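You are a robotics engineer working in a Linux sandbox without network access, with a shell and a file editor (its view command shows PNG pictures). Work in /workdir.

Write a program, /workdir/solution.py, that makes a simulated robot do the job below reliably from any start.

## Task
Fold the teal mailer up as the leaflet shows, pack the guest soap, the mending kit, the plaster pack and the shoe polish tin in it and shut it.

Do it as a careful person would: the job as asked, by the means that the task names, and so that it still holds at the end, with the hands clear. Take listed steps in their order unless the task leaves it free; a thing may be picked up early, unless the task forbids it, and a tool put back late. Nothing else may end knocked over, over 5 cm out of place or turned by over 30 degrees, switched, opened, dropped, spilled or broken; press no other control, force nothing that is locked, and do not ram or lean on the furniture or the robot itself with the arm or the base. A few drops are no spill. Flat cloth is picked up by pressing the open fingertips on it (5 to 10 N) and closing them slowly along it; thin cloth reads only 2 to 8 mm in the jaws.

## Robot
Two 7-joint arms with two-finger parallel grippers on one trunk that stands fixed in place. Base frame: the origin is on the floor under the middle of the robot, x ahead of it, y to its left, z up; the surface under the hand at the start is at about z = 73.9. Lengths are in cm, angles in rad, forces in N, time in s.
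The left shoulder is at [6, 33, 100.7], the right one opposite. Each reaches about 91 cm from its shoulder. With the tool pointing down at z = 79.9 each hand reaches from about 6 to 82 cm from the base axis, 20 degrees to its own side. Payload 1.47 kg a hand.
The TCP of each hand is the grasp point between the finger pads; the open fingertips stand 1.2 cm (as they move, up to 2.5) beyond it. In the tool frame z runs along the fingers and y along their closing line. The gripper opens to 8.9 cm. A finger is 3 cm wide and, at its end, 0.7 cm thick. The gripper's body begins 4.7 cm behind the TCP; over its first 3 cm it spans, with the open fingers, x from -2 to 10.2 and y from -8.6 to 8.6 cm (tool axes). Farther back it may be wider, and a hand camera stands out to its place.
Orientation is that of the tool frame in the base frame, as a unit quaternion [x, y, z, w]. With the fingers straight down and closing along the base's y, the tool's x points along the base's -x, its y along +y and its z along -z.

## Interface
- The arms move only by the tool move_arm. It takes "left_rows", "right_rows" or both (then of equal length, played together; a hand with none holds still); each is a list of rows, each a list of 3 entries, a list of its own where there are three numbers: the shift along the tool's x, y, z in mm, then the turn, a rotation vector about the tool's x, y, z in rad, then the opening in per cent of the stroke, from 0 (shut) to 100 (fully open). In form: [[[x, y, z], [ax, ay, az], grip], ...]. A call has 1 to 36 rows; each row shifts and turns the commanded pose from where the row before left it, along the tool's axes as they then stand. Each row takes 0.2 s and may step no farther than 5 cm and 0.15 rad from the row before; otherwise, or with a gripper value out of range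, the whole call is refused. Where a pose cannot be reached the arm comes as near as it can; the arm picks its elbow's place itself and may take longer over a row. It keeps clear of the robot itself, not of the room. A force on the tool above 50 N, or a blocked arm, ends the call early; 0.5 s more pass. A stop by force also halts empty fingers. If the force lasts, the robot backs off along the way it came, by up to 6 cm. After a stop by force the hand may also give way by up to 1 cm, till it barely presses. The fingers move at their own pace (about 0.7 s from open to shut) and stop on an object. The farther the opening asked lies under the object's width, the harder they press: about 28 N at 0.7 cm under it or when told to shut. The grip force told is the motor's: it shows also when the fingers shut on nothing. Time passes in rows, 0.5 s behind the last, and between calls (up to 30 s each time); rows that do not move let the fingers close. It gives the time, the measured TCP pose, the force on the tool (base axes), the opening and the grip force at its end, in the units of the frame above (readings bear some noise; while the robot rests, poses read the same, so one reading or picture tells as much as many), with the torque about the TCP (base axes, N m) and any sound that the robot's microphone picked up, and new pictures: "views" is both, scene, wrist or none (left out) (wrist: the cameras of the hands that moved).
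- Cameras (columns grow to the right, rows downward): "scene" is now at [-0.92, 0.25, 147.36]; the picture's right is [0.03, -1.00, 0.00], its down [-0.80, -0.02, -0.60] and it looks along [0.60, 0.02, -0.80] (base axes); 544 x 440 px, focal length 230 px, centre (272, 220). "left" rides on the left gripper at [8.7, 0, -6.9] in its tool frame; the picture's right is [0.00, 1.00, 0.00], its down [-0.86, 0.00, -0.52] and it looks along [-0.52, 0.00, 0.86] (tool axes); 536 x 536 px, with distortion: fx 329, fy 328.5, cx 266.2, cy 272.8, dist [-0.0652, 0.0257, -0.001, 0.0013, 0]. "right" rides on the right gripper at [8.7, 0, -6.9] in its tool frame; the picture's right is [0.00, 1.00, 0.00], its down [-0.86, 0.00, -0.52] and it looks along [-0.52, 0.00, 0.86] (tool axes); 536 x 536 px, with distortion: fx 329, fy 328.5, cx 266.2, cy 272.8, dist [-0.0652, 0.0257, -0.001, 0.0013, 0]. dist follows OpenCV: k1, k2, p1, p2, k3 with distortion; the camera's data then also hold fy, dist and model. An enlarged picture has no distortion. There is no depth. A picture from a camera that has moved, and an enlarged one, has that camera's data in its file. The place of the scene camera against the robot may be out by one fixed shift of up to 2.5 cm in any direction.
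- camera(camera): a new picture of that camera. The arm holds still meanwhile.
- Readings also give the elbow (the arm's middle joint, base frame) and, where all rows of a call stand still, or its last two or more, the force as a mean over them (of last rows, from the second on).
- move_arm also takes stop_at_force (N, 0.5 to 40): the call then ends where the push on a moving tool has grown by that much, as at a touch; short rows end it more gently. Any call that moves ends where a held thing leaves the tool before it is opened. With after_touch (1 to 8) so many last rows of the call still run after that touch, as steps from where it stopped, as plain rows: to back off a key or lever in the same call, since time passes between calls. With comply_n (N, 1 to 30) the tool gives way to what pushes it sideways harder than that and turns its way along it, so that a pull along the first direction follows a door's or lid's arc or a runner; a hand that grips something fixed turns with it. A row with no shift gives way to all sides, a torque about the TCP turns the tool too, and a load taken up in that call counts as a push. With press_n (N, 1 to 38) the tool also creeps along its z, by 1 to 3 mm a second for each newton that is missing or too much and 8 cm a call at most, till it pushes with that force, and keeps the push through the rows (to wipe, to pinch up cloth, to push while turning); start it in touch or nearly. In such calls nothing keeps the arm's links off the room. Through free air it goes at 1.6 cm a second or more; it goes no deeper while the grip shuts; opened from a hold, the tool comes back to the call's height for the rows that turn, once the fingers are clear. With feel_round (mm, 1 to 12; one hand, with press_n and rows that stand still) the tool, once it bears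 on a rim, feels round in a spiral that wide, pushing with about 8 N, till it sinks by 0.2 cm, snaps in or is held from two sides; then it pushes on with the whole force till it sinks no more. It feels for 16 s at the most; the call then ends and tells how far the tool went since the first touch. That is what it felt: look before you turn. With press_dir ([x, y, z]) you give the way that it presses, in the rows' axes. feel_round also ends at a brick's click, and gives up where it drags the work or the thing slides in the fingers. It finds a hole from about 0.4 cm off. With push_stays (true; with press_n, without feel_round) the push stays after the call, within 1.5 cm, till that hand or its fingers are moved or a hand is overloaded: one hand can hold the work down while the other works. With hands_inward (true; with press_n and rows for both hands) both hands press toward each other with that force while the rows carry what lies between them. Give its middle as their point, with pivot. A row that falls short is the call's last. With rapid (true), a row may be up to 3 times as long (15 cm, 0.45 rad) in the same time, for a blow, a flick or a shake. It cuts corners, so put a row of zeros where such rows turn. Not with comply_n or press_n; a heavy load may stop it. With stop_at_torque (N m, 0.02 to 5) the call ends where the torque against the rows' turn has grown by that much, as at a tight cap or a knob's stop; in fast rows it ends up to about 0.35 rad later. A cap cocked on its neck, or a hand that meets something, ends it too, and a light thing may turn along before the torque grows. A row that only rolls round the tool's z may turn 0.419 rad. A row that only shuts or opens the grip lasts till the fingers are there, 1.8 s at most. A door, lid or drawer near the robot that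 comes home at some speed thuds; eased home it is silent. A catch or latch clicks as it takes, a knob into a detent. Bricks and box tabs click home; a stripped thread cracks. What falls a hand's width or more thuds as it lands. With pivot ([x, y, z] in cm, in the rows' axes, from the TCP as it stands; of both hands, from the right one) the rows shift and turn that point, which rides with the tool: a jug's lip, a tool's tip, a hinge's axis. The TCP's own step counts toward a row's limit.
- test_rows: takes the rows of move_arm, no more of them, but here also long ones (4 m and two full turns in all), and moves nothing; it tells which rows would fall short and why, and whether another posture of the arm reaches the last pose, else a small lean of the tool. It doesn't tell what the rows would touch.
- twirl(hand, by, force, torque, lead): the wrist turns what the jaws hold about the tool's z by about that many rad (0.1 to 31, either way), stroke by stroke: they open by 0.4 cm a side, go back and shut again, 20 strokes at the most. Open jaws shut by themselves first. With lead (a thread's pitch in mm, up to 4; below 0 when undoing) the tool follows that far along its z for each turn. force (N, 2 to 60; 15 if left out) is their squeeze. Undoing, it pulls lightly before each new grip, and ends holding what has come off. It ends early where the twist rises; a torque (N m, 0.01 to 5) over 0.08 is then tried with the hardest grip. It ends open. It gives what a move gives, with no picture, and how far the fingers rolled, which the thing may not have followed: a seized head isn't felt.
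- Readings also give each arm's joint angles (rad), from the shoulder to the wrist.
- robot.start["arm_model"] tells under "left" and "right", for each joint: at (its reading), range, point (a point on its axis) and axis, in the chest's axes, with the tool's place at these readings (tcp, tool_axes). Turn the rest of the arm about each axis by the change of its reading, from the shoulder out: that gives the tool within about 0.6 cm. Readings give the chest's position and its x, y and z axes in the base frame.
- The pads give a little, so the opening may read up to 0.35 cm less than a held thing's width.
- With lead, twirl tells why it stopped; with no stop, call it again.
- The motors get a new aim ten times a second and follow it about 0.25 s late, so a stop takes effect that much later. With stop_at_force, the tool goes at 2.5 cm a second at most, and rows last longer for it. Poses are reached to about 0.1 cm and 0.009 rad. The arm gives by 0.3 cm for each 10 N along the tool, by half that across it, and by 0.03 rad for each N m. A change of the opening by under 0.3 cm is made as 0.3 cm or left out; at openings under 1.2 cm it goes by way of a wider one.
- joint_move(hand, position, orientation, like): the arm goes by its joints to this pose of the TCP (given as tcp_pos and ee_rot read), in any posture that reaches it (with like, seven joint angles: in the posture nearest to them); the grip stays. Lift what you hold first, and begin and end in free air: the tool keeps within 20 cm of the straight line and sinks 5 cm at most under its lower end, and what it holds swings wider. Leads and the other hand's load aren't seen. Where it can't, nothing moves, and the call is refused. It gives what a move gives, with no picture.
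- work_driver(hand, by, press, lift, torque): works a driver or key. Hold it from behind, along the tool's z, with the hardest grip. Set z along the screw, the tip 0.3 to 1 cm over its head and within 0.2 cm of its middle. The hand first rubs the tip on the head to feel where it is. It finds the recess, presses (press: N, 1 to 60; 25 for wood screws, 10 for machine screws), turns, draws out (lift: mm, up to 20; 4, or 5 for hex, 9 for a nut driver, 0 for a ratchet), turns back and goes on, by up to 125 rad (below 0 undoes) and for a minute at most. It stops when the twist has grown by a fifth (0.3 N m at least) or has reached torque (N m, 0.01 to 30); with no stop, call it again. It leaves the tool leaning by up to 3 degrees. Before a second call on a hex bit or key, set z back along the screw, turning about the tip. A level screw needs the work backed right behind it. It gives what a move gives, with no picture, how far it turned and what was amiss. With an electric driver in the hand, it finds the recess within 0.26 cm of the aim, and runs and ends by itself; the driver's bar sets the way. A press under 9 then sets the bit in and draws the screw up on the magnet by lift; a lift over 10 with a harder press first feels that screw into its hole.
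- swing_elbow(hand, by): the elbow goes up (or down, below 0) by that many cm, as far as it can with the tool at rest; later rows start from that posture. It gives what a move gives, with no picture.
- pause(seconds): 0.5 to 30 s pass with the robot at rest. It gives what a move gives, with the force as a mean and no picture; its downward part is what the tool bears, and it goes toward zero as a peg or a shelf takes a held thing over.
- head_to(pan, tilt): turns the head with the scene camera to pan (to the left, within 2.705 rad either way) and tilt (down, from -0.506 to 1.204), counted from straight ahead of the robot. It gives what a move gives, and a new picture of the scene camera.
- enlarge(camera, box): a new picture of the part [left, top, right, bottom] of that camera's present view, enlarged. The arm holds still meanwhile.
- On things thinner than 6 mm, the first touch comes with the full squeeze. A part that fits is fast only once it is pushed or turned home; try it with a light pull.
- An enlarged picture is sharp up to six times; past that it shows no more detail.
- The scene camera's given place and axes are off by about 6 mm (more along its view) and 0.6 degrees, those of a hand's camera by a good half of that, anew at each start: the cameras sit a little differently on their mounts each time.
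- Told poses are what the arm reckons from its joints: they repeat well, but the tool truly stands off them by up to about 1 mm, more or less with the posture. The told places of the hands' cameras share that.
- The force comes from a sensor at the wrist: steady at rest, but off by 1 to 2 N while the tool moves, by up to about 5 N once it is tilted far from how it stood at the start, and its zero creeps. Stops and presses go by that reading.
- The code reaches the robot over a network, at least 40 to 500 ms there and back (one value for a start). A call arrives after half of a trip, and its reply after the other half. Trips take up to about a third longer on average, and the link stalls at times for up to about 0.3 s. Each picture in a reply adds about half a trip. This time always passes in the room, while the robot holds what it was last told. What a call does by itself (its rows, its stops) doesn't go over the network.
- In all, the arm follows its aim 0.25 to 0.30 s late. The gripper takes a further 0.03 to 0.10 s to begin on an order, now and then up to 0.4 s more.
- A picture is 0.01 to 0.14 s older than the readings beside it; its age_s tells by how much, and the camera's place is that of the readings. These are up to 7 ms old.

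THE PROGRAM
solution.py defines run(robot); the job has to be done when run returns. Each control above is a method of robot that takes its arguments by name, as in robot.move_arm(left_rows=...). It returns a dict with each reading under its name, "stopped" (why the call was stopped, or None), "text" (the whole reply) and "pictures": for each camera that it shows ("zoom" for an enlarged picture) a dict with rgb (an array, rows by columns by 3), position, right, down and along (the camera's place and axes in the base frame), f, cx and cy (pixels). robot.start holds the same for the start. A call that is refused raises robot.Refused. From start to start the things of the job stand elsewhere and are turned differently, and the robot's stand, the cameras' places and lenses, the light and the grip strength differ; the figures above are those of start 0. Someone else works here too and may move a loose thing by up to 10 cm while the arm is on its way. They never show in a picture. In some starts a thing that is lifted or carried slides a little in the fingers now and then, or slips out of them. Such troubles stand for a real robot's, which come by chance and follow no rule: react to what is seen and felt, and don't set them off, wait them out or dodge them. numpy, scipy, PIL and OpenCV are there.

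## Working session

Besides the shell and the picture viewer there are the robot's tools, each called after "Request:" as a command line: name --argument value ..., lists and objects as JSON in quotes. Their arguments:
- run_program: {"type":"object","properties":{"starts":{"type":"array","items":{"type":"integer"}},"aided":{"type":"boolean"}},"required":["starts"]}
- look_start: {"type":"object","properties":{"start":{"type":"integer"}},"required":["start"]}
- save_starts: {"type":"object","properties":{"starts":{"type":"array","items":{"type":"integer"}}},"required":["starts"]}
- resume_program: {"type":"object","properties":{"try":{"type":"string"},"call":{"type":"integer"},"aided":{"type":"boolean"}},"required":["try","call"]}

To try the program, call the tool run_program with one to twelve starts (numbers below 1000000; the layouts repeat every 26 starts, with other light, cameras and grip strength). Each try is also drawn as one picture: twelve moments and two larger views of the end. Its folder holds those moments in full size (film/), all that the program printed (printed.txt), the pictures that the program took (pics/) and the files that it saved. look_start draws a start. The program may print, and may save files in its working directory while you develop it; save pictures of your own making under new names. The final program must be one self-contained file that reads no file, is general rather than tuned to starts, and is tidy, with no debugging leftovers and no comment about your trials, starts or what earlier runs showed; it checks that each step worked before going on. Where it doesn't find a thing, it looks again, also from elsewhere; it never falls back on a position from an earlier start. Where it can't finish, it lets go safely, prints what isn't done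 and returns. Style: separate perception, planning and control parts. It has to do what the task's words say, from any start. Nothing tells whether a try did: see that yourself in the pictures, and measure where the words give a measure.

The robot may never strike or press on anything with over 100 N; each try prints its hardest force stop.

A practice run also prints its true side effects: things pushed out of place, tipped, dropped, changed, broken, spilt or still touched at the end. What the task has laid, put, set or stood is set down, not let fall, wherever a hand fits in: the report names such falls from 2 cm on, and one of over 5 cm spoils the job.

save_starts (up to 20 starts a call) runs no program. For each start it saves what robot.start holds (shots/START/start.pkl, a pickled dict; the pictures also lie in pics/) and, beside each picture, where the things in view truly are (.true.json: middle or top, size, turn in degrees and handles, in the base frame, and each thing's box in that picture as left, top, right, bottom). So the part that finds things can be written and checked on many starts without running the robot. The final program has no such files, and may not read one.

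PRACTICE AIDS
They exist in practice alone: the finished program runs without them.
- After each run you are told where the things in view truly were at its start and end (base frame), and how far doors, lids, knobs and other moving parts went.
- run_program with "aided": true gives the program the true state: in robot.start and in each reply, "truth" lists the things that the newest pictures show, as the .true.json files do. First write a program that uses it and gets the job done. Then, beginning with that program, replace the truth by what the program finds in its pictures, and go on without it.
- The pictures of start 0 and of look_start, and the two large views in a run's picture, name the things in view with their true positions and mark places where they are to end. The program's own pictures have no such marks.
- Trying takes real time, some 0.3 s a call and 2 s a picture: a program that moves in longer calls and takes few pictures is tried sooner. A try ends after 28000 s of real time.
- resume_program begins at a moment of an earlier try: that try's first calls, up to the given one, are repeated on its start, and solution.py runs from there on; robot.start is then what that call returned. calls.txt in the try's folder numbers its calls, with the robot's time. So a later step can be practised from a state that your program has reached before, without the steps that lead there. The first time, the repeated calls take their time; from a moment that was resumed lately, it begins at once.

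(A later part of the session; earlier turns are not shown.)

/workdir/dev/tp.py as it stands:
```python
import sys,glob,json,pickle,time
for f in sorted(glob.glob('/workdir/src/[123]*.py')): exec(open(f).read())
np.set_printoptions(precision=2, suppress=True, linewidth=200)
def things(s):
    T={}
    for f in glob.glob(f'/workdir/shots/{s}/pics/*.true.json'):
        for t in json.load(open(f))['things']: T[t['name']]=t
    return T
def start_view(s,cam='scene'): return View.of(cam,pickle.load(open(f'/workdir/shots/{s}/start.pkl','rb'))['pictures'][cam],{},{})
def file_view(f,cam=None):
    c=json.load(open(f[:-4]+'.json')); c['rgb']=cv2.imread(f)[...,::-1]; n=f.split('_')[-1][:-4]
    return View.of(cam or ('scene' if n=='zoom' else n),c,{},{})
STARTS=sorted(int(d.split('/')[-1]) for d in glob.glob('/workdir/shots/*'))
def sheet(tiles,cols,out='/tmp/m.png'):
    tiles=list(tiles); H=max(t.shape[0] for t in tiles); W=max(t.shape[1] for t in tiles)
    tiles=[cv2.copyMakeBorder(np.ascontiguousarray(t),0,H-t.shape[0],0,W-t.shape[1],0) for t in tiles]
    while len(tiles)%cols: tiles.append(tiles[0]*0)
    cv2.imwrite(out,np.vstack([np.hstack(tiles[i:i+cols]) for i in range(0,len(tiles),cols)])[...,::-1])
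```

```bash
cd /workdir && cat src/35_folding.py src/40_control.py src/60_run.py
```

```text
# ---- Folding: the poses are given for a hand on its own side of the mailer ----

# The states in which the folds may be found when a step has been cut short.
FRONT_STATES = [{"front": wall, ("front ear", LEFT): ears, ("front ear", RIGHT): ears} for wall, ears in ((80, -15), (40, 0), (0, 0))]
BACK_STATES = [{"back": back, "lid": lid} for back, lid in ((60, -13), (30, 0), (0, 0))]
LID_STATES = [{"lid": lid, "tuck": tuck} for lid, tuck in ((-12, 55), (-12, 0), (15, 65), (50, 60), (70, 105), (90, 90))]


def side_states(hand):
    return [side_folds(hand, outer, roll) for outer, roll in ((0, 0), (50, 10), (50, 65), (50, 115), (90, 180))]


def front_grip(mailer, hand):
    return mailer.site.on(hand).pinching("front", (-8.4, 6), mailer.folds, 176, -1)


def wing_grip(mailer, hand):
    return mailer.site.on(hand).pinching(("wing", hand), (17.6, 10.4), mailer.folds, 88, -1)


def tuck_grip(mailer, hand):
    return mailer.site.on(hand).pinching("tuck", (24.7, 3.0), mailer.folds, 68, 1)


def ears_grip(mailer, hand):
    """Both ears of a side at once: drawing them down pulls the front and back walls upright."""
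    return mailer.site.on(hand).pose((0.1, 9.24, 2.4), (-7, 0, -180))


def side_grip(mailer, hand):
    return over_side_wall(mailer.site, hand, 9.27, 3.0)


def over_side_wall(site, hand, v, height, width=0.0):
    return site.on(hand).pose((-0.8, v, height), (-4, 0, -180), width)


def floor_hold(site, hand):
    return site.on(hand).against("floor", (3.1, 1.5), {}, (0, 30, 0), gap=0.2, inside=True)


def front_push(site, hand, angle):
    aim = np.interp(angle, (60, 130), (-42, -36)), -3, 0
    return site.on(hand).against("front", (-10.5, 2.6), {"front": angle}, aim)


def held_up(bench, hand, angle):
    """The blank as it goes from leaning on its tuck to lying on the bench, while its back wall folds."""
    along_, down = np.clip((angle / 95, (angle - 15) / 80), 0, 1)
    folds = {"front": np.interp(angle, (0, 60), (68, 78)), "floor": np.interp(angle, (0, 70), (-38, 0)),
             "back": angle, "lid": min(0, 100 - angle), ("wing", hand): np.interp(angle, (0, 40, 110), (22, 0, -8))}
    return Mailer(Site(bench.point(-6 * (1 - along_), 0, 20.2 * (1 - down)), bench.yaw), folds)


# For each ear: the spot that the fingertips push, and how the hand leans at three angles of the fold.
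EARS = {"back ear": ((7.6, 13.2), ((-15, -8, 50), (55, -15, 50), (165, -22, 40))),
        "front ear": ((-8.0, 13.2), ((-25, -8, 42), (90, 0, 42), (165, 12, 36)))}


def ear_push(mailer, hand, ear, angle, gap=0.0):
    (u, v), leans = EARS[ear]
    angles, lean_u, lean_v = np.transpose(leans)
    folds = {**mailer.folds, (ear, hand): angle}
    if ear == "back ear":
        folds["back"] += np.interp(angle, (0, 40, 90, 165), (0, 12, 10, 8))
    aim = np.interp(angle, angles, lean_u), np.interp(angle, angles, lean_v), -82
    poses = [mailer.site.on(hand).against((ear, hand), (u + np.sign(u) * rise, v), folds, aim, gap)
             for rise in np.linspace(0, 2.2, 12)]
    return next((pose for pose in poses if pose.lowest > mailer.site.origin[2] + 0.5), poses[-1])


def wing_squeeze(mailer, hand):
    return mailer.site.on(hand).pinching("lid", (17.2, 4.5), mailer.folds, 80, -1)


def wing_push(mailer, hand, angle, gap=0.0):
    """One finger folds the wing in while the other comes round behind the lid."""
    frames, squeeze = mailer.refolded({("wing", hand): angle}).frames(), wing_squeeze(mailer, hand)
    (rot, shift), inward = frames["wing", hand], frames["lid"][0][:, 2]
    pad = rot @ vec(17.2, 12.3 * hand, -gap) + shift - inward * np.interp(angle, (0, 37, 80, 100), (1.3, 0.65, 0.65, 0))
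    width = 5.0 if angle < 95 else (pad - squeeze.tip) @ inward + 1.1
    return Pose(pad - inward * width / 2, squeeze.rot, width)


def side_folds(hand, outer, roll):
    return {("outer", hand): outer, ("top", hand): roll / 2, ("inner", hand): roll / 2}


def side_push(mailer, hand, outer, roll=6.0):
    aim = -4, np.interp(outer + roll, (30, 96), (38, 25)), np.interp(outer, (25, 80), (-140, -180))
    return mailer.site.on(hand).against(("inner", hand), (-0.8, 20.4), side_folds(hand, outer, roll), aim)


def top_push(mailer, hand, angle):
    """Close above the wall's two upper creases, where the lower one has much the longer lever and gives first."""
    folds = {("outer", hand): 90, ("top", hand): angle, ("inner", hand): 5}
    aim = -4, np.interp(angle, (0, 55), (27, 12)), -180
    return mailer.site.on(hand).against(("inner", hand), (-0.8, np.interp(angle, (30, 55), (17.8, 18.4))), folds, aim)


def under_side(site, hand):
    return site.on(hand).pose((-0.8, 21.2, 1.15), (-4, 38, -140))


ROLLS = ((72, 10, 3.5, 2.6), (85, 10, 6, 2.9), (100, 10, 6, 2.8), (115, 8, 4.5, 2.5), (130, 5, 3.1, 2.4), (145, 2, 2.5, 2.6))


def side_roll(mailer, hand, roll, lean, width, lever):
    """One finger rolls the inner wall over, `lever` cm from its crease, while the jaws come astride the wall."""
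    site = mailer.site.on(hand)
    rot, shift = mailer.refolded(side_folds(hand, 90, roll)).frames()["inner", hand]
    tool = site.rot((-4, lean, -180))
    outward = tool[:, 1] * np.sign(tool[:, 1] @ site.direction(0, 1, 0))
    spot = rot @ vec(-0.8, hand * (16.35 + lever), 0) + shift
    return Pose(spot + outward * (width / 2 + 0.65 * (roll < 90 - lean)), tool, width)


def side_lift(mailer, hand, outer):
    """The jaws astride a side wall that is half rolled and has sprung outward."""
    site = mailer.site.on(hand)
    return side_roll(mailer, hand, 100, 20, 3.6, 2.6).turned(site.point(0, 9.58, 0), site.direction(hand, 0, 0), outer - 90)


def side_view(site, hand):
    """From here the hand's camera sees how far the lid stands open."""
    return site.on(hand).pose((0, 22, 22), (0, 30, 90), 8.0)


def back_stop(mailer, hand):
    return mailer.site.on(hand).against("back", (8.2, 4.5), mailer.folds, (22, 58, 0), gap=-0.1)


def _on_lid(lid, tuck, panel, u):
    """A point on the outside of the lid or tuck and the normal there, in the mailer's frame."""
    rot, shift = panel_frames({"back": 90, "lid": lid, "tuck": tuck})[panel]
    return rot @ vec(u, 0, 0) + shift, -rot[:, 2]


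def _astride(site, hand, front, rear):
    span = rear - front
    aim = -np.degrees(np.arctan2(span[2], span[0])), 0, 90
    return site.on(hand).pose((front + rear) / 2 + (0, -3.0, 0), aim, np.linalg.norm(span))


LID_SWING = ((-12, 62, 3.7), (-7, 75, 3.8), (0, 85), (15, 94), (28, 103), (42, 114), (52, 117), (62, 116), (71, 106, 2.7))
LID_LANDING = ((77, -5.8, 7.2), (88, -6.2, 7.3))


def lid_push(site, hand, lid, tuck, lever=3.9):
    """One finger bends the tuck in, `lever` cm from its crease, and the other comes to bear on the lid."""
    spot, normal = _on_lid(lid, tuck, "tuck", 21.96 + lever)
    if lid >= 40:
        return _astride(site, hand, spot, _on_lid(lid, tuck, "lid", 16.5)[0])
    lean = turn((0, 1, 0), np.interp(lid + tuck, (40, 110), (-20, -2)))
    finger = np.array([(0, 0, 0), (-0.65, 0, 0), (-1.3, 0, 0.85)]) @ lean.T
    pad = spot - finger[np.argmin(finger @ normal)]
    return _astride(site, hand, pad, pad + lean[:, 0] * np.interp(lid, (0, 30), (7.5, 5.8)))


def lid_press(site, hand, lid, u, height):
    """The rear finger presses the lid down while the front one leaves the tuck to the front wall."""
    return _astride(site, hand, vec(u, 0, height), _on_lid(lid, 90, "lid", 16.5)[0])

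# ======================================================================================================
# Control: moving the hands, taking pictures and the steps of the job
# ======================================================================================================

STROKE = 8.88
FAST, STEADY, SLOW = 4.0, 1.2, 0.5


class Setback(Exception):
    """A step did not go as planned."""


class OutOfReach(Setback):
    """An arm has fallen short of a pose."""


class Arms:
    """Plays lists of poses on one hand or both and keeps track of what was commanded."""

    def __init__(self, robot):
        self.robot = robot
        self.reply = robot.start
        self.pose = {hand: self.measured(hand) for hand in HAND}
        self.heard = ""

    def measured(self, hand):
        name = HAND[hand]
        rot = Rotation.from_quat(self.reply[name + "_ee_rot"]).as_matrix()
        width = float(np.clip(self.reply[name + "_gripper_width"], 0, STROKE))
        return Pose(vec(*self.reply[name + "_tcp_pos"]) + rot[:, 2] * finger_reach(width), rot, width)

    def elbow(self, hand):
        return vec(*self.reply[HAND[hand] + "_elbow"])

    def joints(self, hand):
        return vec(*self.reply[HAND[hand] + "_joint angles"])

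    def holds(self, hand):
        """Whether something keeps the jaws from closing as far as they were told."""
        return 0.12 < self.measured(hand).width - self.pose[hand].width < 1.4

    def go(self, hand, *poses, pace=FAST, **options):
        return self.together({hand: poses}, pace=pace, **options)

    def together(self, paths, pace=FAST, carrying=False, **options):
        """Goes through the poses at up to `pace` cm a row. True if a touch that was asked for ended it."""
        steps = self._steps(paths, pace)
        while steps:
            for hand in paths:
                self._keep_elbow_in(hand)
            rows, wanted = {hand: [] for hand in steps[0]}, dict(self.pose)
            for step in steps[:36]:
                for hand, pose in step.items():
                    rows[hand].append(self._row(self.pose[hand], pose))
                    self.pose[hand] = pose
            text = self._call(self.robot.move_arm, **{HAND[hand] + "_rows": rows[hand] for hand in rows}, **options)
            if not self.reply["stopped"] and "out of reach" not in text:
                steps = steps[36:]
                continue
            for hand, name in HAND.items():
                if self.reply["stopped"] or f"{name} hand out of reach" in text:
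                    self._take_measured(hand)
            if "as much as was asked" in text:
                return True
            done = min(36, len(steps))
            if "left the tool" in text and (not carrying or all(map(self.holds, paths))):
                # Card that gives way between the jaws reads as a lost grip: go on from where the call ended.
                done = min([done, *map(int, re.findall(r"stopped in row (\d+)", text))]) - 1
            elif self.reply["stopped"]:
                raise Setback(self.reply["stopped"])
            elif any(np.linalg.norm(pose.tip - self.pose[hand].tip) > 1 + pace for hand, pose in steps[done - 1].items()):
                raise OutOfReach("a pose is out of reach")
            steps = [{**wanted, **step} for step in steps[done:]]
            steps[:1] = steps and self._steps({hand: [pose] for hand, pose in steps[0].items()}, pace)
        return False

    def _keep_elbow_in(self, hand):
        """The arm knows nothing of the walls beside the table."""
        elbow = self.elbow(hand)
        outward = unit(np.cross(UP, wrist_joint(self.pose[hand], elbow) - SHOULDER[hand])) * hand
        if (elbow - SHOULDER[hand]) @ outward > 15 and hand * elbow[1] > 52:
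            with suppress(Setback):
                self._call(self.robot.swing_elbow, hand=HAND[hand], by=8)

    def go_by_joints(self, hand, pose, posture):
        with suppress(Setback):
            self._call(self.robot.joint_move, hand=HAND[hand], position=pose.tcp.tolist(), like=posture,
                       orientation=Rotation.from_matrix(pose.rot).as_quat().tolist())
            self._take_measured(hand)

    def press(self, hand, newtons):
        """Bears straight down with this force until the hand is moved again."""
        pose = self.pose[hand]
        rows = {HAND[hand] + "_rows": [self._row(pose, pose)] * 8}
        self._call(self.robot.move_arm, **rows, press_n=newtons, press_dir=(-pose.rot[2]).tolist(), push_stays=True)
        self._take_measured(hand)

    def ease_off(self, hand):
        """Ends a press, which has left the commanded pose below the true one."""
        self.go(hand, self.pose[hand].shifted(UP * 4.5), pace=STEADY)
        self._take_measured(hand)

    def _call(self, control, **arguments):
        try:
            self.reply = control(**arguments)
        except self.robot.Refused as refusal:
            for hand in HAND:
                self._take_measured(hand)
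            raise Setback(str(refusal)) from refusal
        self.heard += self.reply["text"]
        return self.reply["text"]

    def _take_measured(self, hand):
        now, width = self.measured(hand), self.pose[hand].width
        self.pose[hand] = Pose(now.tcp + now.rot[:, 2] * finger_reach(width), now.rot, width)

    def _steps(self, paths, pace):
        steps, last = [], dict(self.pose)
        for index in range(max(map(len, paths.values()))):
            goal = {hand: path[min(index, len(path) - 1)] for hand, path in paths.items()}
            aims = {hand: (lean_and_heading(last[hand], hand), lean_and_heading(goal[hand], hand)) for hand in goal}
            count = 1
            for hand, (start, end) in aims.items():
                swing = np.hypot(*(end - start)[:2]) + abs(end[2] - start[2])
                way = np.linalg.norm(goal[hand].tip - last[hand].tip)
                count = max(count, int(np.ceil(max(way / pace, swing / 8.2) - 1e-6)))
            for part in np.arange(1, count + 1) / count:
                steps.append({hand: Pose(last[hand].tip + part * (goal[hand].tip - last[hand].tip),
                                         attitude(*(start + part * (end - start))),
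                                         last[hand].width + part * (goal[hand].width - last[hand].width))
                              for hand, (start, end) in aims.items()})
            last.update(goal)
        return steps

    @staticmethod
    def _row(start, end):
        shift = start.rot.T @ (end.tcp - start.tcp) * 10
        twist = Rotation.from_matrix(start.rot.T @ end.rot).as_rotvec()
        return [shift.tolist(), twist.tolist(), float(np.clip(end.width / STROKE * 100, 0, 100))]



class Eyes:
    """Takes pictures, corrected by what is known of how each camera sits and what tone it gives the wood."""

    def __init__(self, robot, arms):
        self.robot = robot
        self.arms = arms
        self.errors = {camera: np.zeros(6) for camera in CAMERA_PLAY}
        self.wood = {}
        self.whole_scene = None

    def scene(self):
        self.whole_scene = self._view("scene", self.robot.camera(camera="scene")["pictures"]["scene"])
        return self.whole_scene

    def wrist(self, hand):
        return self._view(HAND[hand], self.robot.camera(camera=HAND[hand])["pictures"][HAND[hand]])

    def close_up(self, point, half):
        """The scene enlarged, so that it shows `half` cm above and below the point."""
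        size = vec(*self.whole_scene.rgb.shape[1::-1])
        reach = size * min(0.5, half * self.whole_scene.scale(point) / size[1])
        middle = np.clip(self.whole_scene.project(point), reach, size - reach)
        box = np.round(np.r_[middle - reach, middle + reach]).astype(int).tolist()
        return self._view("scene", self.robot.enlarge(camera="scene", box=box)["pictures"]["zoom"])

    def turn_head(self, pan, tilt):
        self.robot.head_to(pan=np.radians(pan), tilt=np.radians(tilt))

    def _view(self, camera, picture):
        hands, elbows = ({hand: reading(hand) for hand in HAND} for reading in (self.arms.measured, self.arms.elbow))
        return View.of(camera, picture, hands, elbows).corrected(self.errors[camera])


def steps_of(job):
    return [("finding the mailer and the goods", job.survey),
            ("laying the blank ready", job.lay_ready),
            ("folding the front wall", job.fold_front_wall, FRONT_STATES),
            ("folding the back wall", job.fold_back_wall, BACK_STATES),
            ("folding the right ears", partial(job.fold_ears, RIGHT)),
            ("folding the left ears", partial(job.fold_ears, LEFT)),
            ("locking the left wall", partial(job.lock_side, LEFT), side_states(LEFT)),
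            ("locking the right wall", partial(job.lock_side, RIGHT), side_states(RIGHT)),
            ("folding the tuck and the wings", partial(job.fold_tuck_and_wings, LEFT), LID_STATES),
            *((f"packing the {good.name}", partial(job.pack, good)) for good in GOODS),
            ("shutting the lid", job.shut, LID_STATES)]


def run(robot):
    job = Job(robot)
    steps = steps_of(job)
    for index, (_, *step) in enumerate(steps):
        if not job.attempt(*step):
            print("Not done:", ", ".join(name for name, *_ in steps[index:]))
            return
    print("The mailer is folded, packed and shut.")
```

```bash
cd /workdir && sed -n 1,330p src/50_job.py
```

```text
ROUGH_LEVEL = 74.0


class Job:
    """The steps of the job. Each begins and ends with the hands at rest, and raises Setback if it did not work."""

    def __init__(self, robot):
        self.arms = Arms(robot)
        self.eyes = Eyes(robot, self.arms)
        self.mailer = self.edge = self.bench = self.room = None
        self.places = {}
        self.packed = {}
        self.locked = set()
        self.loaded_hand = None

    def attempt(self, step, states=({},)):
        """Does a step; after a setback it lets go, looks how things stand and begins anew. True once it has worked."""
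        for again in range(5):
            try:
                if again and self.room:
                    self.look(states=states)
                    self._search_goods([good for good in GOODS if good not in {**self.places, **self.packed}])
                step()
                return True
            except Setback as setback:
                print("Setback:", setback)
                self._let_go()
        return False

    def _let_go(self):
        """Sets down what is held in the air and takes both hands away."""
        arms = self.arms
        for hand in sorted(HAND, key=lambda hand: hand == self.loaded_hand):
            with suppress(Setback):
                if hand == self.loaded_hand and arms.holds(hand):
                    height = self.edge.local(arms.pose[hand].tip)[2]
                    arms.go(hand, arms.pose[hand].shifted(UP * (0.7 - height)), pace=SLOW, stop_at_force=5)
            with suppress(Setback):
                if np.linalg.norm(arms.pose[hand].tip - rest_pose(hand, self.bench).tip) > 1:
                    self._release(hand, min(arms.measured(hand).width + 1.2, STROKE))
                    self._withdraw(hand)
        self.loaded_hand = None
        with suppress(Setback):
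            self.rest()

    # ---- Looking ----

    def survey(self):
        """Finds the blank, feels the table's height, aligns the cameras and finds the edge and the goods."""
        arms, eyes = self.arms, self.eyes
        eyes.errors = {camera: np.zeros(6) for camera in CAMERA_PLAY}
        arms.together({hand: [arms.pose[hand].opened(0)] for hand in HAND})
        for hand in HAND:
            arms.go_by_joints(hand, rest_pose(hand), easy_posture(hand, rest_pose(hand)))
        self.rest()
        blank = self._search_blank()
        middle, views, level = blank.site.point(6, 0, 0), [], None
        for hand in (nearer_hand(middle), -nearer_hand(middle)):
            level = level or self._feel_level(hand, blank)
            for roll in (-90 * hand, 90 * hand):
                arms.go(hand, overlook(middle, hand, roll))
                views.append(eyes.wrist(hand))
            arms.go(hand, rest_pose(hand))
        self.rest()
        views.append(eyes.close_up(middle, 25))
        again, _ = fit_mailer(views[-1:], blank)
        if apart(again.site.origin, blank.site.origin) > 0.8:
            raise Setback("the blank has been moved")
        eyes.errors, self.mailer = calibrate(views, Mailer(Site(vec(*again.site.origin[:2], level), again.site.yaw), {}))
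        views = [view.corrected(eyes.errors[view.camera]) for view in views]
        middle = self.mailer.site.point(6, 0, 0)
        eyes.wood = {camera: wood_tone([view for view in views if view.camera == camera], middle) for camera in CAMERA_PLAY}
        self.edge = front_edge(views[:-1], eyes.wood, middle)
        if self.edge is None:
            raise Setback("the table's edge is not to be seen")
        self.bench = work_bench(self.edge)
        self._search_goods(GOODS)
        self.room = map_room(views + [eyes.scene()], eyes.wood, self.mailer, self.places.values())

    def _search_blank(self):
        for pan in (None, 0, -35, 35):
            if pan is not None:
                self.eyes.turn_head(pan, 50)
            view = self.eyes.scene()
            guesses = (Mailer(Site(vec(55, 0, ROUGH_LEVEL + error), 0), {}) for error in range(-4, 5, 2))
            fits = [fit_mailer([view], spot_mailer(view, guess, 80, 180)) for guess in guesses]
            blank, match = max(fits, key=lambda fit: fit[1])
            if match > 0.65:
                return blank
        raise Setback("the blank is not to be seen")

    def _feel_level(self, hand, blank):
        above = overlook(blank.site.point(4, 0, 0), hand, -90 * hand)
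        above = replace(above, tip=vec(*blank.site.point(4, 0, 0)[:2], ROUGH_LEVEL + 3.5))
        self.arms.go(hand, above.shifted(UP * 6), above)
        if not self.arms.go(hand, above.shifted(-UP * 8), pace=0.3, stop_at_force=4):
            raise Setback("the table was not felt")
        level = self.arms.measured(hand).tip[2] - CARD
        self.arms.go(hand, above)
        return level

    def _search_goods(self, goods):
        """Looks from the head and from the hands till it has seen all these goods."""
        missing, views = list(goods), self._views_of_table()
        for good in goods:
            self.places.pop(good, None)
        while missing:
            view, around, radius = next(views, (None, None, None))
            if view is None:
                raise Setback(f"the {missing[0].name} is not to be seen")
            missing = [good for good in missing if not self._find(good, view, around, radius)]
        self.rest()

    def _find(self, good, view, around, radius):
        for place in find_good(view, self.eyes.wood, self.edge, good, around, radius, alone=radius > 9):
            spot = self.mailer.site.local(place.origin)
            if self.mailer.walled and abs(spot[0]) < 5.4 and abs(spot[1]) < 9:
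                if all(apart(spot, other) > 1.5 for other in self.packed.values()):
                    self.packed[good] = spot
                    return True
            elif all(apart(place.origin, other.origin) > 3 for other in self._others(good).values()):
                self.places[good] = place
                return True
        return False

    def _views_of_table(self):
        """Views to search, each with the middle and the radius of what it is good for."""
        site = self.mailer.site
        across = self.edge.local(site.origin)[1]
        if self.room:
            yield self.eyes.close_up(site.origin, 25), site.origin, 36
        for side in HAND:
            around = self.edge.point(22, across + 28 * side, 0)
            yield self.eyes.close_up(around, 28), around, 42
        if self.mailer.walled:
            self.arms.go(LEFT, *(site.pose((-3.5, v, 15), (-8, 0, -90)) for v in (27, 9)))
            view = self.eyes.wrist(LEFT)
            self._withdraw(LEFT)
            yield view, site.point(0, 0, CARD), 9
        for inward, sideways, side in product((14, 34), (25, 50), HAND):
            around = self.edge.point(inward, across + sideways * side, 0)
            hand = nearer_hand(around)
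            self.arms.together({hand: [overlook(around, hand, 0)], -hand: [rest_pose(-hand, self.bench)]})
            yield self.eyes.wrist(hand), around, 42

    def _others(self, good):
        return {other: place for other, place in self.places.items() if other != good}

    def _obstacles(self, good):
        return np.vstack([self.mailer.cloud()] + [other.cloud(place) for other, place in self._others(good).items()])

    def look(self, *creases, hand=None, states=({},)):
        """Measures where the mailer is and how far these creases are folded, also from a hand if one is named.

        Of several states that its folds may be in, the one that fits best is taken. Gives the head's view.
        """
        seen, match, view = self._sight_mailer(creases, hand, states)
        if match < 0.55:
            raise Setback("the mailer does not look as it should")
        self.mailer = seen
        return view

    def _sight_mailer(self, creases=(), hand=None, states=({},)):
        def best_fit(mailer):
            fits = [fit_mailer(views, mailer.refolded(state), (*creases, *state)) for state in states]
            return max(fits, key=lambda fit: fit[1])

        views = [self.eyes.close_up(self.mailer.site.point(5, 0, 4), 23)] + ([self.eyes.wrist(hand)] if hand else [])
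        seen, match = best_fit(self.mailer)
        if match < 0.75:
            spotted = spot_mailer(self.eyes.scene(), self.mailer, 22, 60)
            views[0] = self.eyes.close_up(spotted.site.point(5, 0, 4), 23)
            seen, match = max((seen, match + 0.05), best_fit(spotted), key=lambda fit: fit[1])
        return seen, match, views[0]

    def _confirm_place(self):
        """Raises Setback if the mailer is plainly seen beside its place; the arms may hide too much of it to tell."""
        seen, match, _ = self._sight_mailer()
        known = self.mailer.site
        if match > 0.7 and not stays(known, seen.site) and apart(known.origin, seen.site.origin) < 14:
            raise Setback("the mailer has been moved")

    # ---- Moves that many steps share ----

    def rest(self):
        """An arm that has wound itself up would swing its elbow wide, so it goes the last of the way by its joints."""
        arms, poses = self.arms, {hand: rest_pose(hand, self.bench) for hand in HAND}
        wound = {hand: arms.joints(hand)[2] > 1.6 for hand in HAND}
        if any(np.linalg.norm(pose.tcp - arms.pose[hand].tcp) > 0.3 for hand, pose in poses.items()):
            with suppress(OutOfReach):
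                arms.together({hand: [pose.shifted(vec(0, -11 * hand * wound[hand], 0))] for hand, pose in poses.items()})
        for hand, pose in poses.items():
            posture, astray = easy_posture(hand, pose), np.linalg.norm(arms.measured(hand).tcp - pose.tcp) > 0.3
            if astray or np.abs(arms.joints(hand) - posture)[1:3].max() > 0.45:
                arms.go_by_joints(hand, pose, posture)

    def _withdraw(self, hand):
        raised = self.arms.pose[hand].shifted(UP * 4)
        self.arms.go(hand, beside(raised, self.bench, hand) if self.bench else raised)

    def _note(self, folds):
        self.mailer = self.mailer.refolded(folds)

    def _take(self, hand, grip_on, opening, run_up=7.0, creases=()):
        """Brings the open jaws before the card, looks where it is just then and pinches it."""
        known, loose = self.mailer.site, not self.arms.holds(-hand)
        self.arms.go(hand, grip_on(self.mailer, hand).opened(opening).backed(run_up))
        self.look(*creases, hand=hand)
        if loose and not stays(known, self.mailer.site):
            raise Setback("the mailer has been moved")
        self._pinch(hand, grip_on(self.mailer, hand), opening, run_up)
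        if loose:
            self._confirm_place()

    def _pinch(self, hand, grip, opening, run_up=7.0):
        self.arms.go(hand, grip.opened(opening).backed(run_up))
        self._approach(hand, grip.opened(opening))
        self.arms.go(hand, grip, grip)
        if not self.arms.holds(hand):
            raise Setback("the jaws missed the card")

    def _approach(self, hand, *poses, newtons=14, pace=SLOW):
        if self.arms.go(hand, *poses, pace=pace, stop_at_force=newtons):
            raise Setback("something is in the hand's way")

    def _seat(self):
        """Slides the mailer back to the bench if it has come away from there."""
        site, bench = self.mailer.site, self.bench
        if apart(site.origin, bench.origin) > 3.5 or abs(wrap(site.yaw - bench.yaw)) > 10:
            hand = RIGHT if site.yaw > 10 else LEFT
            self._take(hand, front_grip, 4)
            self.mailer = replace(self.mailer, site=bench)
            self.arms.go(hand, front_grip(self.mailer, hand), pace=STEADY)
            self._unpinch(hand)
            self.rest()
            self.look()

    def _unpinch(self, hand, opening=3.0, run_up=7.0):
        free = self.arms.pose[hand].opened(opening)
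        self.arms.go(hand, free, free, free.backed(run_up))

    # ---- Making room ----

    def lay_ready(self):
        """Sets the goods aside that are in the way and slides the blank to the table's edge."""
        goal = brink(self.edge, self.bench)
        for _ in range(7):
            self._clear(ground_needed(self.mailer.site, self.edge, self.bench))
            if lies_at(self.mailer.site, goal):
                return
            self._slide_blank(*next_slide(self.mailer.site, goal, self.edge))
            self.rest()
            self.look()
        raise Setback("the blank does not come to the edge")

    def _slide_blank(self, notches, course):
        if len(course) < 2:
            raise Setback("the blank is out of the hands' reach")
        first, last = ({hand: in_notch(place, notches[hand], hand, 0.9) for hand in HAND} for place in (course[0], course[-1]))
        self.arms.together({hand: [first[hand].shifted(UP * height) for height in (10, 2, 1)] for hand in HAND})
        self.arms.together({hand: [first[hand]] for hand in HAND}, pace=0.2)
        self._confirm_place()
        self.arms.together({hand: [in_notch(place, notches[hand], hand) for place in course] + [last[hand]]
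                            for hand in HAND}, pace=1.5)
        self.mailer = Mailer(course[-1], {})
        self.arms.together({hand: [last[hand].shifted(UP * 8)] for hand in HAND})

    def _clear(self, outlines):
        blocking = [good for good, place in self.places.items() if in_the_way(place, outlines)]
        for good in sorted(blocking, key=lambda good: -apart(self.places[good].origin, self.bench.origin)):
            self._set_aside(good, outlines)
        if blocking:
            self.look()

    def _set_aside(self, good, outlines):
        arms, others, obstacles = self.arms, self._others(good).values(), self._obstacles(good)
        grip, start = self._pick(good, partial(moving_grip, obstacles=obstacles))
        end = spare_place(self.room, self.edge, outlines, others, grip.hand, start.origin)
        if end is None:
            raise Setback(f"there is no room for the {good.name}")
        way = np.linspace(start.origin, end, 30)
        lift = UP * (2.6 if any(apart(way, other.origin).min() < 9 for other in others) else 1.0)
        held = arms.pose[grip.hand]
        moved = replace(grip, pose=held.shifted(end - start.origin))
        swing = turn_for_packing(good, moved, Place(end, start.yaw), obstacles)
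        down = moved.pose.turned(end, UP, swing)
        arms.go(grip.hand, held.shifted(lift), moved.pose.shifted(lift), down.shifted(lift), pace=2.0, carrying=True)
        self._set_down(grip.hand, down.shifted(-UP * 0.1))
        self.places[good] = Place(end, start.yaw + swing)
        if start.standing:
            arms.go(grip.hand, tipped_over(arms.pose[grip.hand], self.places[good], self.mailer.site.origin), pace=SLOW)
        self._release(grip.hand, grip.span + 1.6)
        self.rest()

    def _reach_for(self, good, choose):
        """Brings the open jaws over the good, following it if it has been moved meanwhile."""
        looked_from = None
        for _ in range(5):
            grip = choose(good, self.places[good])
            if grip is None:
                del self.places[good]
                raise Setback(f"no hand can take the {good.name} as it lies")
            hand, hover = grip.hand, grip.pose.backed(6)
            if looked_from and apart(hover.tip, looked_from.tip) < 2.5 and np.trace(hover.rot @ looked_from.rot.T) > 2.6:
                return grip
            high = hover.shifted(UP * 9 + unit(SHOULDER[hand] - hover.tip) * max(0, stretch(hover, hand) - 57))
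            self.arms.together({hand: [beside(high, self.bench, hand, 20), high, hover], -hand: [rest_pose(-hand, self.bench)]})
            self._find(good, self.eyes.wrist(hand), self.places.pop(good).origin, 14)
            if good not in self.places:
                break
            looked_from = hover
        raise Setback(f"the {good.name} is not seen from the hand")

    def _pick(self, good, choose):
        """Closes the jaws on the good, going after it if it is not where it was seen. Gives the grip and the place."""
        for _ in range(3):
            grip = self._reach_for(good, choose)
            self.arms.go(grip.hand, grip.pose.backed(4.5))
            if not self.arms.go(grip.hand, grip.pose, pace=SLOW, stop_at_force=8):
                self.arms.go(grip.hand, *[grip.pose.opened(grip.span - 0.45)] * 3)
                if self.arms.holds(grip.hand):
                    self.loaded_hand = grip.hand
                    return grip, self.places.pop(good)
            self._release(grip.hand, grip.pose.width)
        raise Setback(f"the jaws do not get hold of the {good.name}")

    def _set_down(self, hand, *poses):
        self.arms.go(hand, *poses, pace=SLOW, stop_at_force=5, carrying=True)
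```

```bash
cd /workdir && sed -n 331,620p src/50_job.py
```

```text
        if not self.arms.holds(hand):
            raise Setback("the jaws have lost what they held")

    def _release(self, hand, opening):
        free = self.arms.pose[hand].opened(opening)
        self.arms.go(hand, free, free, free.backed(2), pace=STEADY)
        if hand == self.loaded_hand:
            self.loaded_hand = None
        self.arms.go(hand, free.backed(9))

    # ---- Folding ----

    def fold_front_wall(self):
        arms, site = self.arms, self.mailer.site
        pusher = LEFT if site.yaw < -15 else RIGHT
        hold, under = floor_hold(site, -pusher), front_push(site, pusher, -12)
        way_down = [under.shifted(site.direction(u, 0, z)) for u, z in ((-1, 13), (-3.5, 6), (-3, 0))]
        arms.go_by_joints(pusher, way_down[0], ELBOW_FORWARD)
        arms.together({-pusher: [hold.shifted(UP * 6)] * 3 + [hold], pusher: way_down})
        arms.press(-pusher, 30)
        self._confirm_place()
        arms.go(pusher, under, *(front_push(site, pusher, angle) for angle in range(0, 151, 10)), pace=STEADY)
        arms.go(pusher, front_push(site, pusher, 158), front_push(site, pusher, 166), pace=SLOW)
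        arms.go(pusher, *(front_push(site, pusher, angle) for angle in range(145, 69, -15)), pace=2)
        self._note(FRONT_STATES[0])
        arms.ease_off(-pusher)
        arms.together({pusher: [site.on(pusher).pose((-11, 6, 12), (-5, -5, 0))],
                       -pusher: [site.on(-pusher).pose((2, 8, 12), (0, 20, 0))]})
        self.rest()
        self.look(states=FRONT_STATES)
        if self.mailer.folds["front"] < 50:
            raise Setback("the front wall has not stayed up")
        self._note(FRONT_STATES[0])
        self.look()

    def fold_back_wall(self):
        """One hand tilts the blank up by its front wall; the other takes a wing and swings the lid over."""
        arms, bench = self.arms, self.bench
        holder = RIGHT if self.mailer.site.yaw > 10 else LEFT
        self._take(holder, front_grip, 4)
        hand, start, raised = -holder, self.mailer.site, held_up(bench, -holder, 0)
        halfway = Mailer(Site((start.origin + raised.site.origin) / 2, start.yaw + wrap(bench.yaw - start.yaw) / 2),
                         {"front": 75, "floor": -18})
        self.loaded_hand, self.mailer = holder, replace(self.mailer, site=bench)
        arms.together({holder: [front_grip(halfway, holder), front_grip(raised, holder)],
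                       hand: [raised.site.on(hand).pose((10, 26, -3), (10, 40, 0)), wing_grip(raised, hand).opened(5).backed(8)]},
                      carrying=True)
        self._pinch(hand, wing_grip(raised, hand), 5, 8)
        states = [held_up(bench, hand, angle) for angle in (*range(10, 161, 10), 140)]
        states += [Mailer(bench, {"front": 78, "back": back, "lid": lid}) for back, lid in ((115, -20), (90, -8), (72, -13))]
        arms.together({holder: [front_grip(state, holder) for state in states],
                       hand: [wing_grip(state, hand) for state in states]}, pace=2, carrying=True)
        self.loaded_hand, self.mailer = None, states[-1]
        self._unpinch(hand, 5)
        self._unpinch(holder)
        self.look("back", hand=hand)
        if self.mailer.folds["back"] < 40:
            raise Setback("the back wall has not stayed up")
        self.rest()
        self.look()

    def fold_ears(self, hand):
        self._seat()
        self._take(-hand, front_grip, 4)
        self._note({"front": 84})
        self.arms.go(-hand, front_grip(self.mailer, -hand))
        for ear in EARS:
            self._fold_ear(hand, ear)
        self._note({"front": 80})
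        self._unpinch(-hand)
        self.look("back", hand=hand)
        self.rest()
        view = self.look()
        if min(flap_angle(view, self.mailer, (ear, hand)) for ear in EARS) < 50:
            raise Setback("an ear has not stayed folded in")

    def _fold_ear(self, hand, ear):
        """Folds an ear right over, from where it springs back to square."""
        arms, away = self.arms, self.mailer.site.on(hand).direction
        arms.go(hand, ear_push(self.mailer, hand, ear, -10, 1.3).shifted(away(0, 9, 8)))
        if ear == "back ear":
            self.look("back", hand=hand)
        push = partial(ear_push, self.mailer, hand, ear)
        arms.go(hand, push(-10, 1.3).shifted(away(0, 4, 1)), push(-10, 1.3))
        arms.go(hand, *map(push, (*range(-10, 171, 15), 177)), pace=STEADY)
        arms.go(hand, *map(push, (150, 120, 90, 70)), pace=2)
        self._note({(ear, hand): 88})
        arms.go(hand, arms.pose[hand].shifted(away(0, 6, 4)))

    def _raise_side(self, hand):
        """The other hand, which holds the mailer, rolls it a little, so that a fingertip fits under the side flap."""
        arms, mailer, site = self.arms, self.mailer, self.mailer.site.on(hand)
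        hold, under = arms.pose[-hand], under_side(site, hand)
        arms.together({hand: [under.shifted(site.direction(0, 4, 6)), under.shifted(site.direction(0, 3, 0))],
                       -hand: [hold.turned(site.point(0, -9.6, 0), site.direction(hand, 0, 0), 7)]})
        arms.go(hand, under, side_push(mailer, hand, 12, 0), pace=STEADY)
        arms.together({hand: [side_push(mailer, hand, 25)], -hand: [hold]}, pace=SLOW)
        arms.go(hand, *(side_push(mailer, hand, angle) for angle in range(30, 91, 10)), pace=STEADY)
        arms.go(hand, *(top_push(mailer, hand, angle) for angle in (0, 20, 40, 55)),
                *(side_roll(mailer, hand, *roll) for roll in ROLLS[:2]), pace=SLOW)
        self._note(side_folds(hand, 50, 65))

    def _roll_side(self, hand):
        """Raises the side wall and rolls its inner half over the ears."""
        arms, mailer, over = self.arms, self.mailer, partial(over_side_wall, self.mailer.site, hand)
        half_rolled = mailer.folds.get(("top", hand), 0) + mailer.folds.get(("inner", hand), 0) > 50
        if half_rolled:
            arms.go(hand, side_lift(mailer, hand, 75).backed(6), side_lift(mailer, hand, 48).backed(4))
            self._approach(hand, *(side_lift(mailer, hand, angle) for angle in range(48, 91, 7)))
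        else:
            self._raise_side(hand)
        arms.go(hand, *(side_roll(mailer, hand, *roll) for roll in ROLLS[4 if half_rolled else 2:]), pace=SLOW)
        arms.go(hand, over(8.55, 3.2, 2.4), over(8.3, 1.4, 2.9), pace=0.4)

    def _click_home(self, hand, depth):
        """Squeezes the rolled wall, draws it outward as the jaws ease, so that its tabs find their slots, and presses it."""
        arms, over = self.arms, partial(over_side_wall, self.mailer.site, hand)
        arms.go(hand, over(8.75, 1.5, 2.0), over(9.25, 1.8, 1.0), *[over(9.27, 1.8)] * 3, pace=0.12)
        if not arms.holds(hand):
            raise Setback("the side wall has not rolled over")
        arms.go(hand, over(9.5, 1.8), *[over(9.85, 1.6, 1.5)] * 5, over(9.85, 0.9, 1.5), over(9.3, 0.9, 1.5), pace=0.1)
        arms.go(hand, *[over(9.4, 1.3, 2.2)] * 2, over(9.4, 8, 2.2), over(9.05, 8), over(9.05, 7.2))
        arms.go(hand, over(9.05, depth), pace=0.3)
        arms.go(hand, over(9.05, 9), pace=STEADY)
        return "click" in arms.heard

    def lock_side(self, hand):
        """The other hand holds its own side meanwhile: the locked wall, or else the two ears, drawn down."""
        if hand not in self.locked:
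            self._seat()
            if self.locked:
                self._take(-hand, side_grip, 3, 9)
            else:
                self._hold_walls_up(hand)
            for depth in (5.3, 5.0):
                self._roll_side(hand)
                if self._click_home(hand, depth):
                    break
            else:
                raise Setback("the side wall did not click home")
            self.arms.heard = ""
            self.locked.add(hand)
            self._note({"front": 90, "back": 90, **side_folds(hand, 90, 180)})
            self._unpinch(-hand)
            self.arms.together({side: [self.mailer.site.on(side).pose((-5, 20, 17), (-4, 0, -165))] for side in HAND})
        self.rest()
        self.look("lid")

    def _draw_ears(self, hand):
        """The arm gives under the walls' spring, so the draw goes by where the hand is measured to be.

        Too little leaves the ears in the side wall's way, and too much brings the front wall under it.
        """
        grip = self.arms.pose[hand]
        for draw in np.arange(1.0, 2.05, 0.2):
            self.arms.go(hand, grip.shifted(-UP * draw), pace=0.25)
            if grip.tip[2] - self.arms.measured(hand).tip[2] > 0.72:
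                break
        self.arms.go(hand, grip.shifted(-UP * 0.95), pace=0.25)

    def _hold_walls_up(self, hand):
        """This hand lifts the back wall by a wing till the other can take both ears."""
        arms = self.arms
        arms.go(hand, self.mailer.site.on(hand).pose((8, 26, 16), (0, 50, 0), 5))
        self._take(hand, wing_grip, 5, 6, ("back",))
        sagging = self.mailer.folds
        arms.go(hand, *(wing_grip(self.mailer.refolded({"back": back}), hand) for back in (70, 85)), pace=STEADY)
        self._note({"front": 79, "back": 80, "lid": -7})
        self._take(-hand, ears_grip, 4, 9)
        self._note(sagging)
        self._unpinch(hand, 4)
        arms.go(hand, *(self.mailer.site.on(hand).pose((1, 27, 16), (0, 35, heading)) for heading in (-60, -125)))
        self._draw_ears(-hand)

    def fold_tuck_and_wings(self, hand):
        arms = self.arms
        self._seat()
        self._take(-hand, front_grip, 4)
        arms.go(hand, self.mailer.site.on(hand).pose((2, 26, 22), (0, 40, 60)))
        self._take(hand, tuck_grip, 6, 9, ("lid", "tuck"))
        self._note({"lid": -12})
        angles = np.linspace(self.mailer.folds.get("tuck", 0), 112, 9)
        arms.go(hand, *(tuck_grip(self.mailer.refolded({"tuck": angle}), hand) for angle in angles), pace=SLOW)
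        arms.go(hand, *(tuck_grip(self.mailer.refolded({"tuck": angle}), hand) for angle in (95, 75, 56)), pace=STEADY)
        self._note({"tuck": 56})
        self._unpinch(-hand)
        arms.go(-hand, self.mailer.site.on(-hand).pose((-7, 22, 12), (0, 10, 0)))
        self._fold_wing(-hand)
        self._pinch(-hand, tuck_grip(self.mailer, -hand), 2.5, 9)
        self._unpinch(hand, 2, 9)
        self._fold_wing(hand)
        self._unpinch(-hand, 2, 9)
        arms.together({side: [self.mailer.site.on(side).pose((2, 26, 22), (0, 40, 60))] for side in HAND})
        self.rest()
        if self._wing_is_out("lid", "tuck"):
            raise Setback("a wing has not stayed folded in")

    def _wing_is_out(self, *creases):
        view = self.look(*creases)
        return wing_sticks_out(view, self.mailer)

    def _fold_wing(self, hand):
        """Folds a wing in and squeezes it flat on the lid, so that it springs back no further than square."""
        arms, away, push = self.arms, self.mailer.site.on(hand).direction, partial(wing_push, self.mailer, hand)
        arms.go(hand, *(push(0, 1.5).shifted(away(0, v, z)) for v, z in ((10, 6), (4, 0), (0, 0))))
        arms.go(hand, *map(push, range(0, 166, 15)), *[wing_squeeze(self.mailer, hand)] * 3, pace=SLOW)
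        squeezed = arms.measured(hand).width
        arms.go(hand, *map(push, (150, 120, 90, 70)), pace=STEADY)
        arms.go(hand, arms.pose[hand].shifted(away(0, 6, 4)))
        if not 0.5 < squeezed < 1.3:
            raise Setback("a wing has not folded in")
        self._note({("wing", hand): 88})

    # ---- Packing and shutting ----

    def pack(self, good):
        if good in self.packed:
            return
        arms, slot = self.arms, free_slot(self.places[good], self.packed.values())
        choose = partial(packing_grip, obstacles=self._obstacles(good), slot=slot)
        if choose(good, self.places[good]) is None:
            self._set_aside(good, yard(self.mailer.site))
        grip, _ = self._pick(good, choose)
        hand, held, site = grip.hand, arms.pose[grip.hand], self.mailer.site
        down = slot_pose(site, good, slot, hand).opened(held.width)
        self._confirm_place()
        arms.go(hand, *way_in(site, hand, held, down), pace=2.5, carrying=True)
        self._set_down(hand, down.backed(2.5), down.shifted(UP * 1.9), down.shifted(-UP * 0.2))
        if arms.pose[hand].tip[2] - down.tip[2] > 3.5:
            arms.go(hand, *way_in(site, hand, held, down)[::-1], pace=2.5, carrying=True)
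            raise Setback(f"the {good.name} does not go into the mailer")
        self.packed[good] = slot_spot(good, slot)
        self._release(hand, grip.span + 0.7)
        arms.go(hand, *(pose.opened(grip.span) for pose in way_in(site, hand, held, down)[:2:-1]))
        self._withdraw(hand)
        self.rest()

    def shut(self):
        hand = LEFT if self.bench.yaw > 1 else RIGHT
        if self._lid_angle(hand) < 62:
            if self._wing_is_out():
                self.rest()
                self.fold_tuck_and_wings(LEFT)
            self._swing_lid(hand)
            if self._lid_angle(hand) < 62:
                raise Setback("the tuck has not gone in")
        self._press_lid(hand)
        if self._lid_angle(hand) < 78:
            raise Setback("the lid has not stayed shut")
        self.rest()
        if self._wing_is_out():
            raise Setback("a wing is caught outside")

    def _lid_angle(self, hand):
        self.arms.together({hand: [side_view(self.mailer.site, hand)], -hand: [rest_pose(-hand, self.bench)]})
        self.look(hand=hand, states=LID_STATES)
        return self.mailer.folds["lid"]

    def _swing_lid(self, hand):
        """The open jaws bend the tuck in and take the lid down, while the other hand backs the mailer."""
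        arms, start = self.arms, self.mailer.folds["lid"] - 2
        if start < 3:
            self._seat()
        site, away = self.mailer.site, self.mailer.site.on(-hand).direction
        stop, first = back_stop(self.mailer, -hand), lid_push(site, hand, start, 50, 3.6)
        arms.together({-hand: [stop.shifted(away(2, 14, 7)), stop.shifted(away(1.5, 0, 0))],
                       hand: [first.shifted(away(0, -14, 6)), first.shifted(UP * 3)]})
        self._confirm_place()
        arms.together({-hand: [stop], hand: [first]}, pace=STEADY)
        self._approach(hand, *(lid_push(site, hand, max(lid, start), *tuck) for lid, *tuck in LID_SWING), newtons=22)
        arms.go(hand, *(lid_press(site, hand, *stage) for stage in LID_LANDING), pace=0.25, stop_at_force=15)
        self._note({"lid": 75, "tuck": 100})
        self._unpinch(hand, 7.5, 6)
        arms.go(-hand, stop.shifted(away(2, 2, 0)), stop.shifted(away(2, 12, 8)))

    def _press_lid(self, hand):
        """Presses the lid home at its front and feels that it is level with the walls."""
        above = self.mailer.site.on(hand).pose((-3.2, 0, 12.5), (0, 0, 90))
        self.arms.go(hand, above.shifted(UP * 3), above)
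        self._confirm_place()
        self.arms.go(hand, above.shifted(-UP * 6.7), pace=0.2, stop_at_force=13)
        height = self.mailer.site.local(self.arms.measured(hand).tip)[2]
        self.arms.go(hand, above.shifted(UP * 3), pace=STEADY)
        if height > 6.9:
            raise Setback("something holds the lid up")
```

```bash
cd /workdir && cat dev/t dev/tr.sh dev/pics.py dev/ed.py; ls runs | tail -12; head -40 runs/048_start25/printed.txt
```

```text
#!/bin/bash
# dev/t RUN steps [field] : compact trace
/workdir/dev/tr.sh "$@" | sed -E 's/ s[0-9]+ (move|join|fit)/ /; s/ t[0-9]+ / /; s/F-?[01],-?[01],-?[01]w/w/g; s/:1([0-9]{3})/:\1/; s/ [lr](BE|FE|OUT|IN|TOP)=(8[7-9]|9[0-2])//g; s/ [lr]w0.00//g; s/the commanded.*//' | cut -c1-170
#!/bin/bash
# dev/tr.sh RUN 'step regex' [field 1=forces+folds 2=joints 3=goods]
f=$(ls -d /workdir/runs/$1*/ | head -1)trace.txt
if [ -z "$2" ]; then grep '^==' $f | cut -c4-190; else grep -E "^[0-9]+ s($2) " $f | grep -vE " (enla|came) " | awk -F' ## ' -v k=${3:-1} '{ if (k==1) print substr($1,1,190); else { split($1,a," "); print a[1],a[4],$k } }'; fi
"""exec: run_views(run) -> list of (meta, View) for the program's pictures"""
exec(open('/workdir/dev/tp.py').read())
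for f in sorted(glob.glob('/workdir/src/[4-6]*.py')) + ['/workdir/dev/devlib.py']: exec(compile(open(f).read(), f, 'exec'))
np.set_printoptions(precision=2, suppress=True, linewidth=200)
def run_views(run):
    d = sorted(glob.glob(f'/workdir/runs/{run}*'))[0]; metas = pickle.load(open(d + '/dev.pkl', 'rb'))[1]
    files = [f for f in sorted(glob.glob(d + '/pics/*.png')) if not f.split('/')[-1].startswith('000')]
    return d, metas, files[len(files) - len(metas):]
def meta_view(m, f):
    v = replace(file_view(f), hands=unplain(m['hands']), elbows=m.get('elbows') or {h: SHOULDER[h] + (10, 10 * h, 25) for h in HAND}); return v.corrected(m['errors'][v.camera])
def truth_mailer(m):
    est = unplain(m['mailer']); return Mailer(truth_site(m, est.site.origin[2]), {**est.folds, **m['known']})
def overlay(v, mailer, col=(255, 0, 0), im=None):
    im = v.rgb.copy() if im is None else im
    for f in mailer.faces(v.position): cv2.polylines(im, [np.int32(np.round(v.project(f) * 16))], True, col, 1, cv2.LINE_AA, 4)
    return im
def show(run, calls, cols=3, size=480, over=True):
    d, metas, files = run_views(run); tiles = []
    for m, f in zip(metas, files):
        if m['call'] in calls:
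            v = meta_view(m, f); im = overlay(v, truth_mailer(m) if m['truth'] else unplain(m['mailer'])) if over else v.rgb.copy()
            if over: k = v.hidden(); im[k] = im[k] * 0.8 + np.uint8([50, 50, 0])
            s = size / max(im.shape[:2]); im = cv2.resize(im, None, fx=s, fy=s, interpolation=cv2.INTER_AREA); cv2.putText(im, str(m['call']), (3, 14), 0, .5, (255, 0, 0)); tiles.append(im)
    sheet(tiles, cols)
import glob
def sub(old, new, count=1):
    hits=[f for f in sorted(glob.glob('/workdir/src/*.py')) if old in open(f).read()]
    n=sum(open(f).read().count(old) for f in hits)
    assert n>=1 and (count is None or n==count), (n, old[:70])
    for f in hits: s=open(f).read(); open(f,'w').write(s.replace(old,new))
def redef(name, new):
    """replace a whole def (function or method)"""
    import re
    for f in sorted(glob.glob('/workdir/src/*.py')):
        s=open(f).read(); m=re.search(r'^( *)def '+name+r'\(',s,re.M)
        if not m: continue
        e=re.compile(r'\n+(?= {0,%d}\S)|\n*\Z'%len(m[1])).search(s,m.end())
        open(f,'w').write(s[:m.start()]+new.strip('\n')+s[e.start():] if new else s[:m.start()]+s[e.end():]); return
    raise KeyError(name)
047_start19
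047_start21
047_start8
047_start9
048_start22
048_start23
048_start25
048_start27
048_start28
048_start30
048_start42
048_start50
Setback: the blank is out of the hands' reach
Setback: the blank is out of the hands' reach
Setback: the blank is out of the hands' reach
Setback: the blank is out of the hands' reach
Setback: the blank is out of the hands' reach
GAVE UP 1 laying the blank ready
```

```bash
cd /workdir && grep -n "passed its limit" runs/048_start23/trace.txt | cut -c1-600; cat runs/048_start23/printed.txt | head -30
```

```text
84:69 s1 move _slide_blank:1560 t138 lF0,-1,0w0.00 rF-2,-1,5w0.00 M[48.5,0.0,73.8]y3t0  stopped in row 3 (right hand): the force on the tool passed its limit at 73 N (the readings are from after the stop); the commanded pose is now the measured one ## [-0.2,0.6,0.6,2.0,-0.5,0.7,1.8][55.16,16.48,76.08]g19 [-0.5,0.3,0.9,2.5,-0.6,0.5,1.9][42.31,-16.27,76.1]g20 ## gu[51.3,36.1,74.5]y-76t0 me[66.8,29.1,74.5]y-70t0 pl[66.2,-27.6,74.5]y-46t0 sh[51.0,-34.5,74.5]y109t0
Setback: stopped in row 3 (right hand): the force on the tool passed its limit at 73 N (the readings are from after the stop); the commanded pose is now the measured one
finished
```

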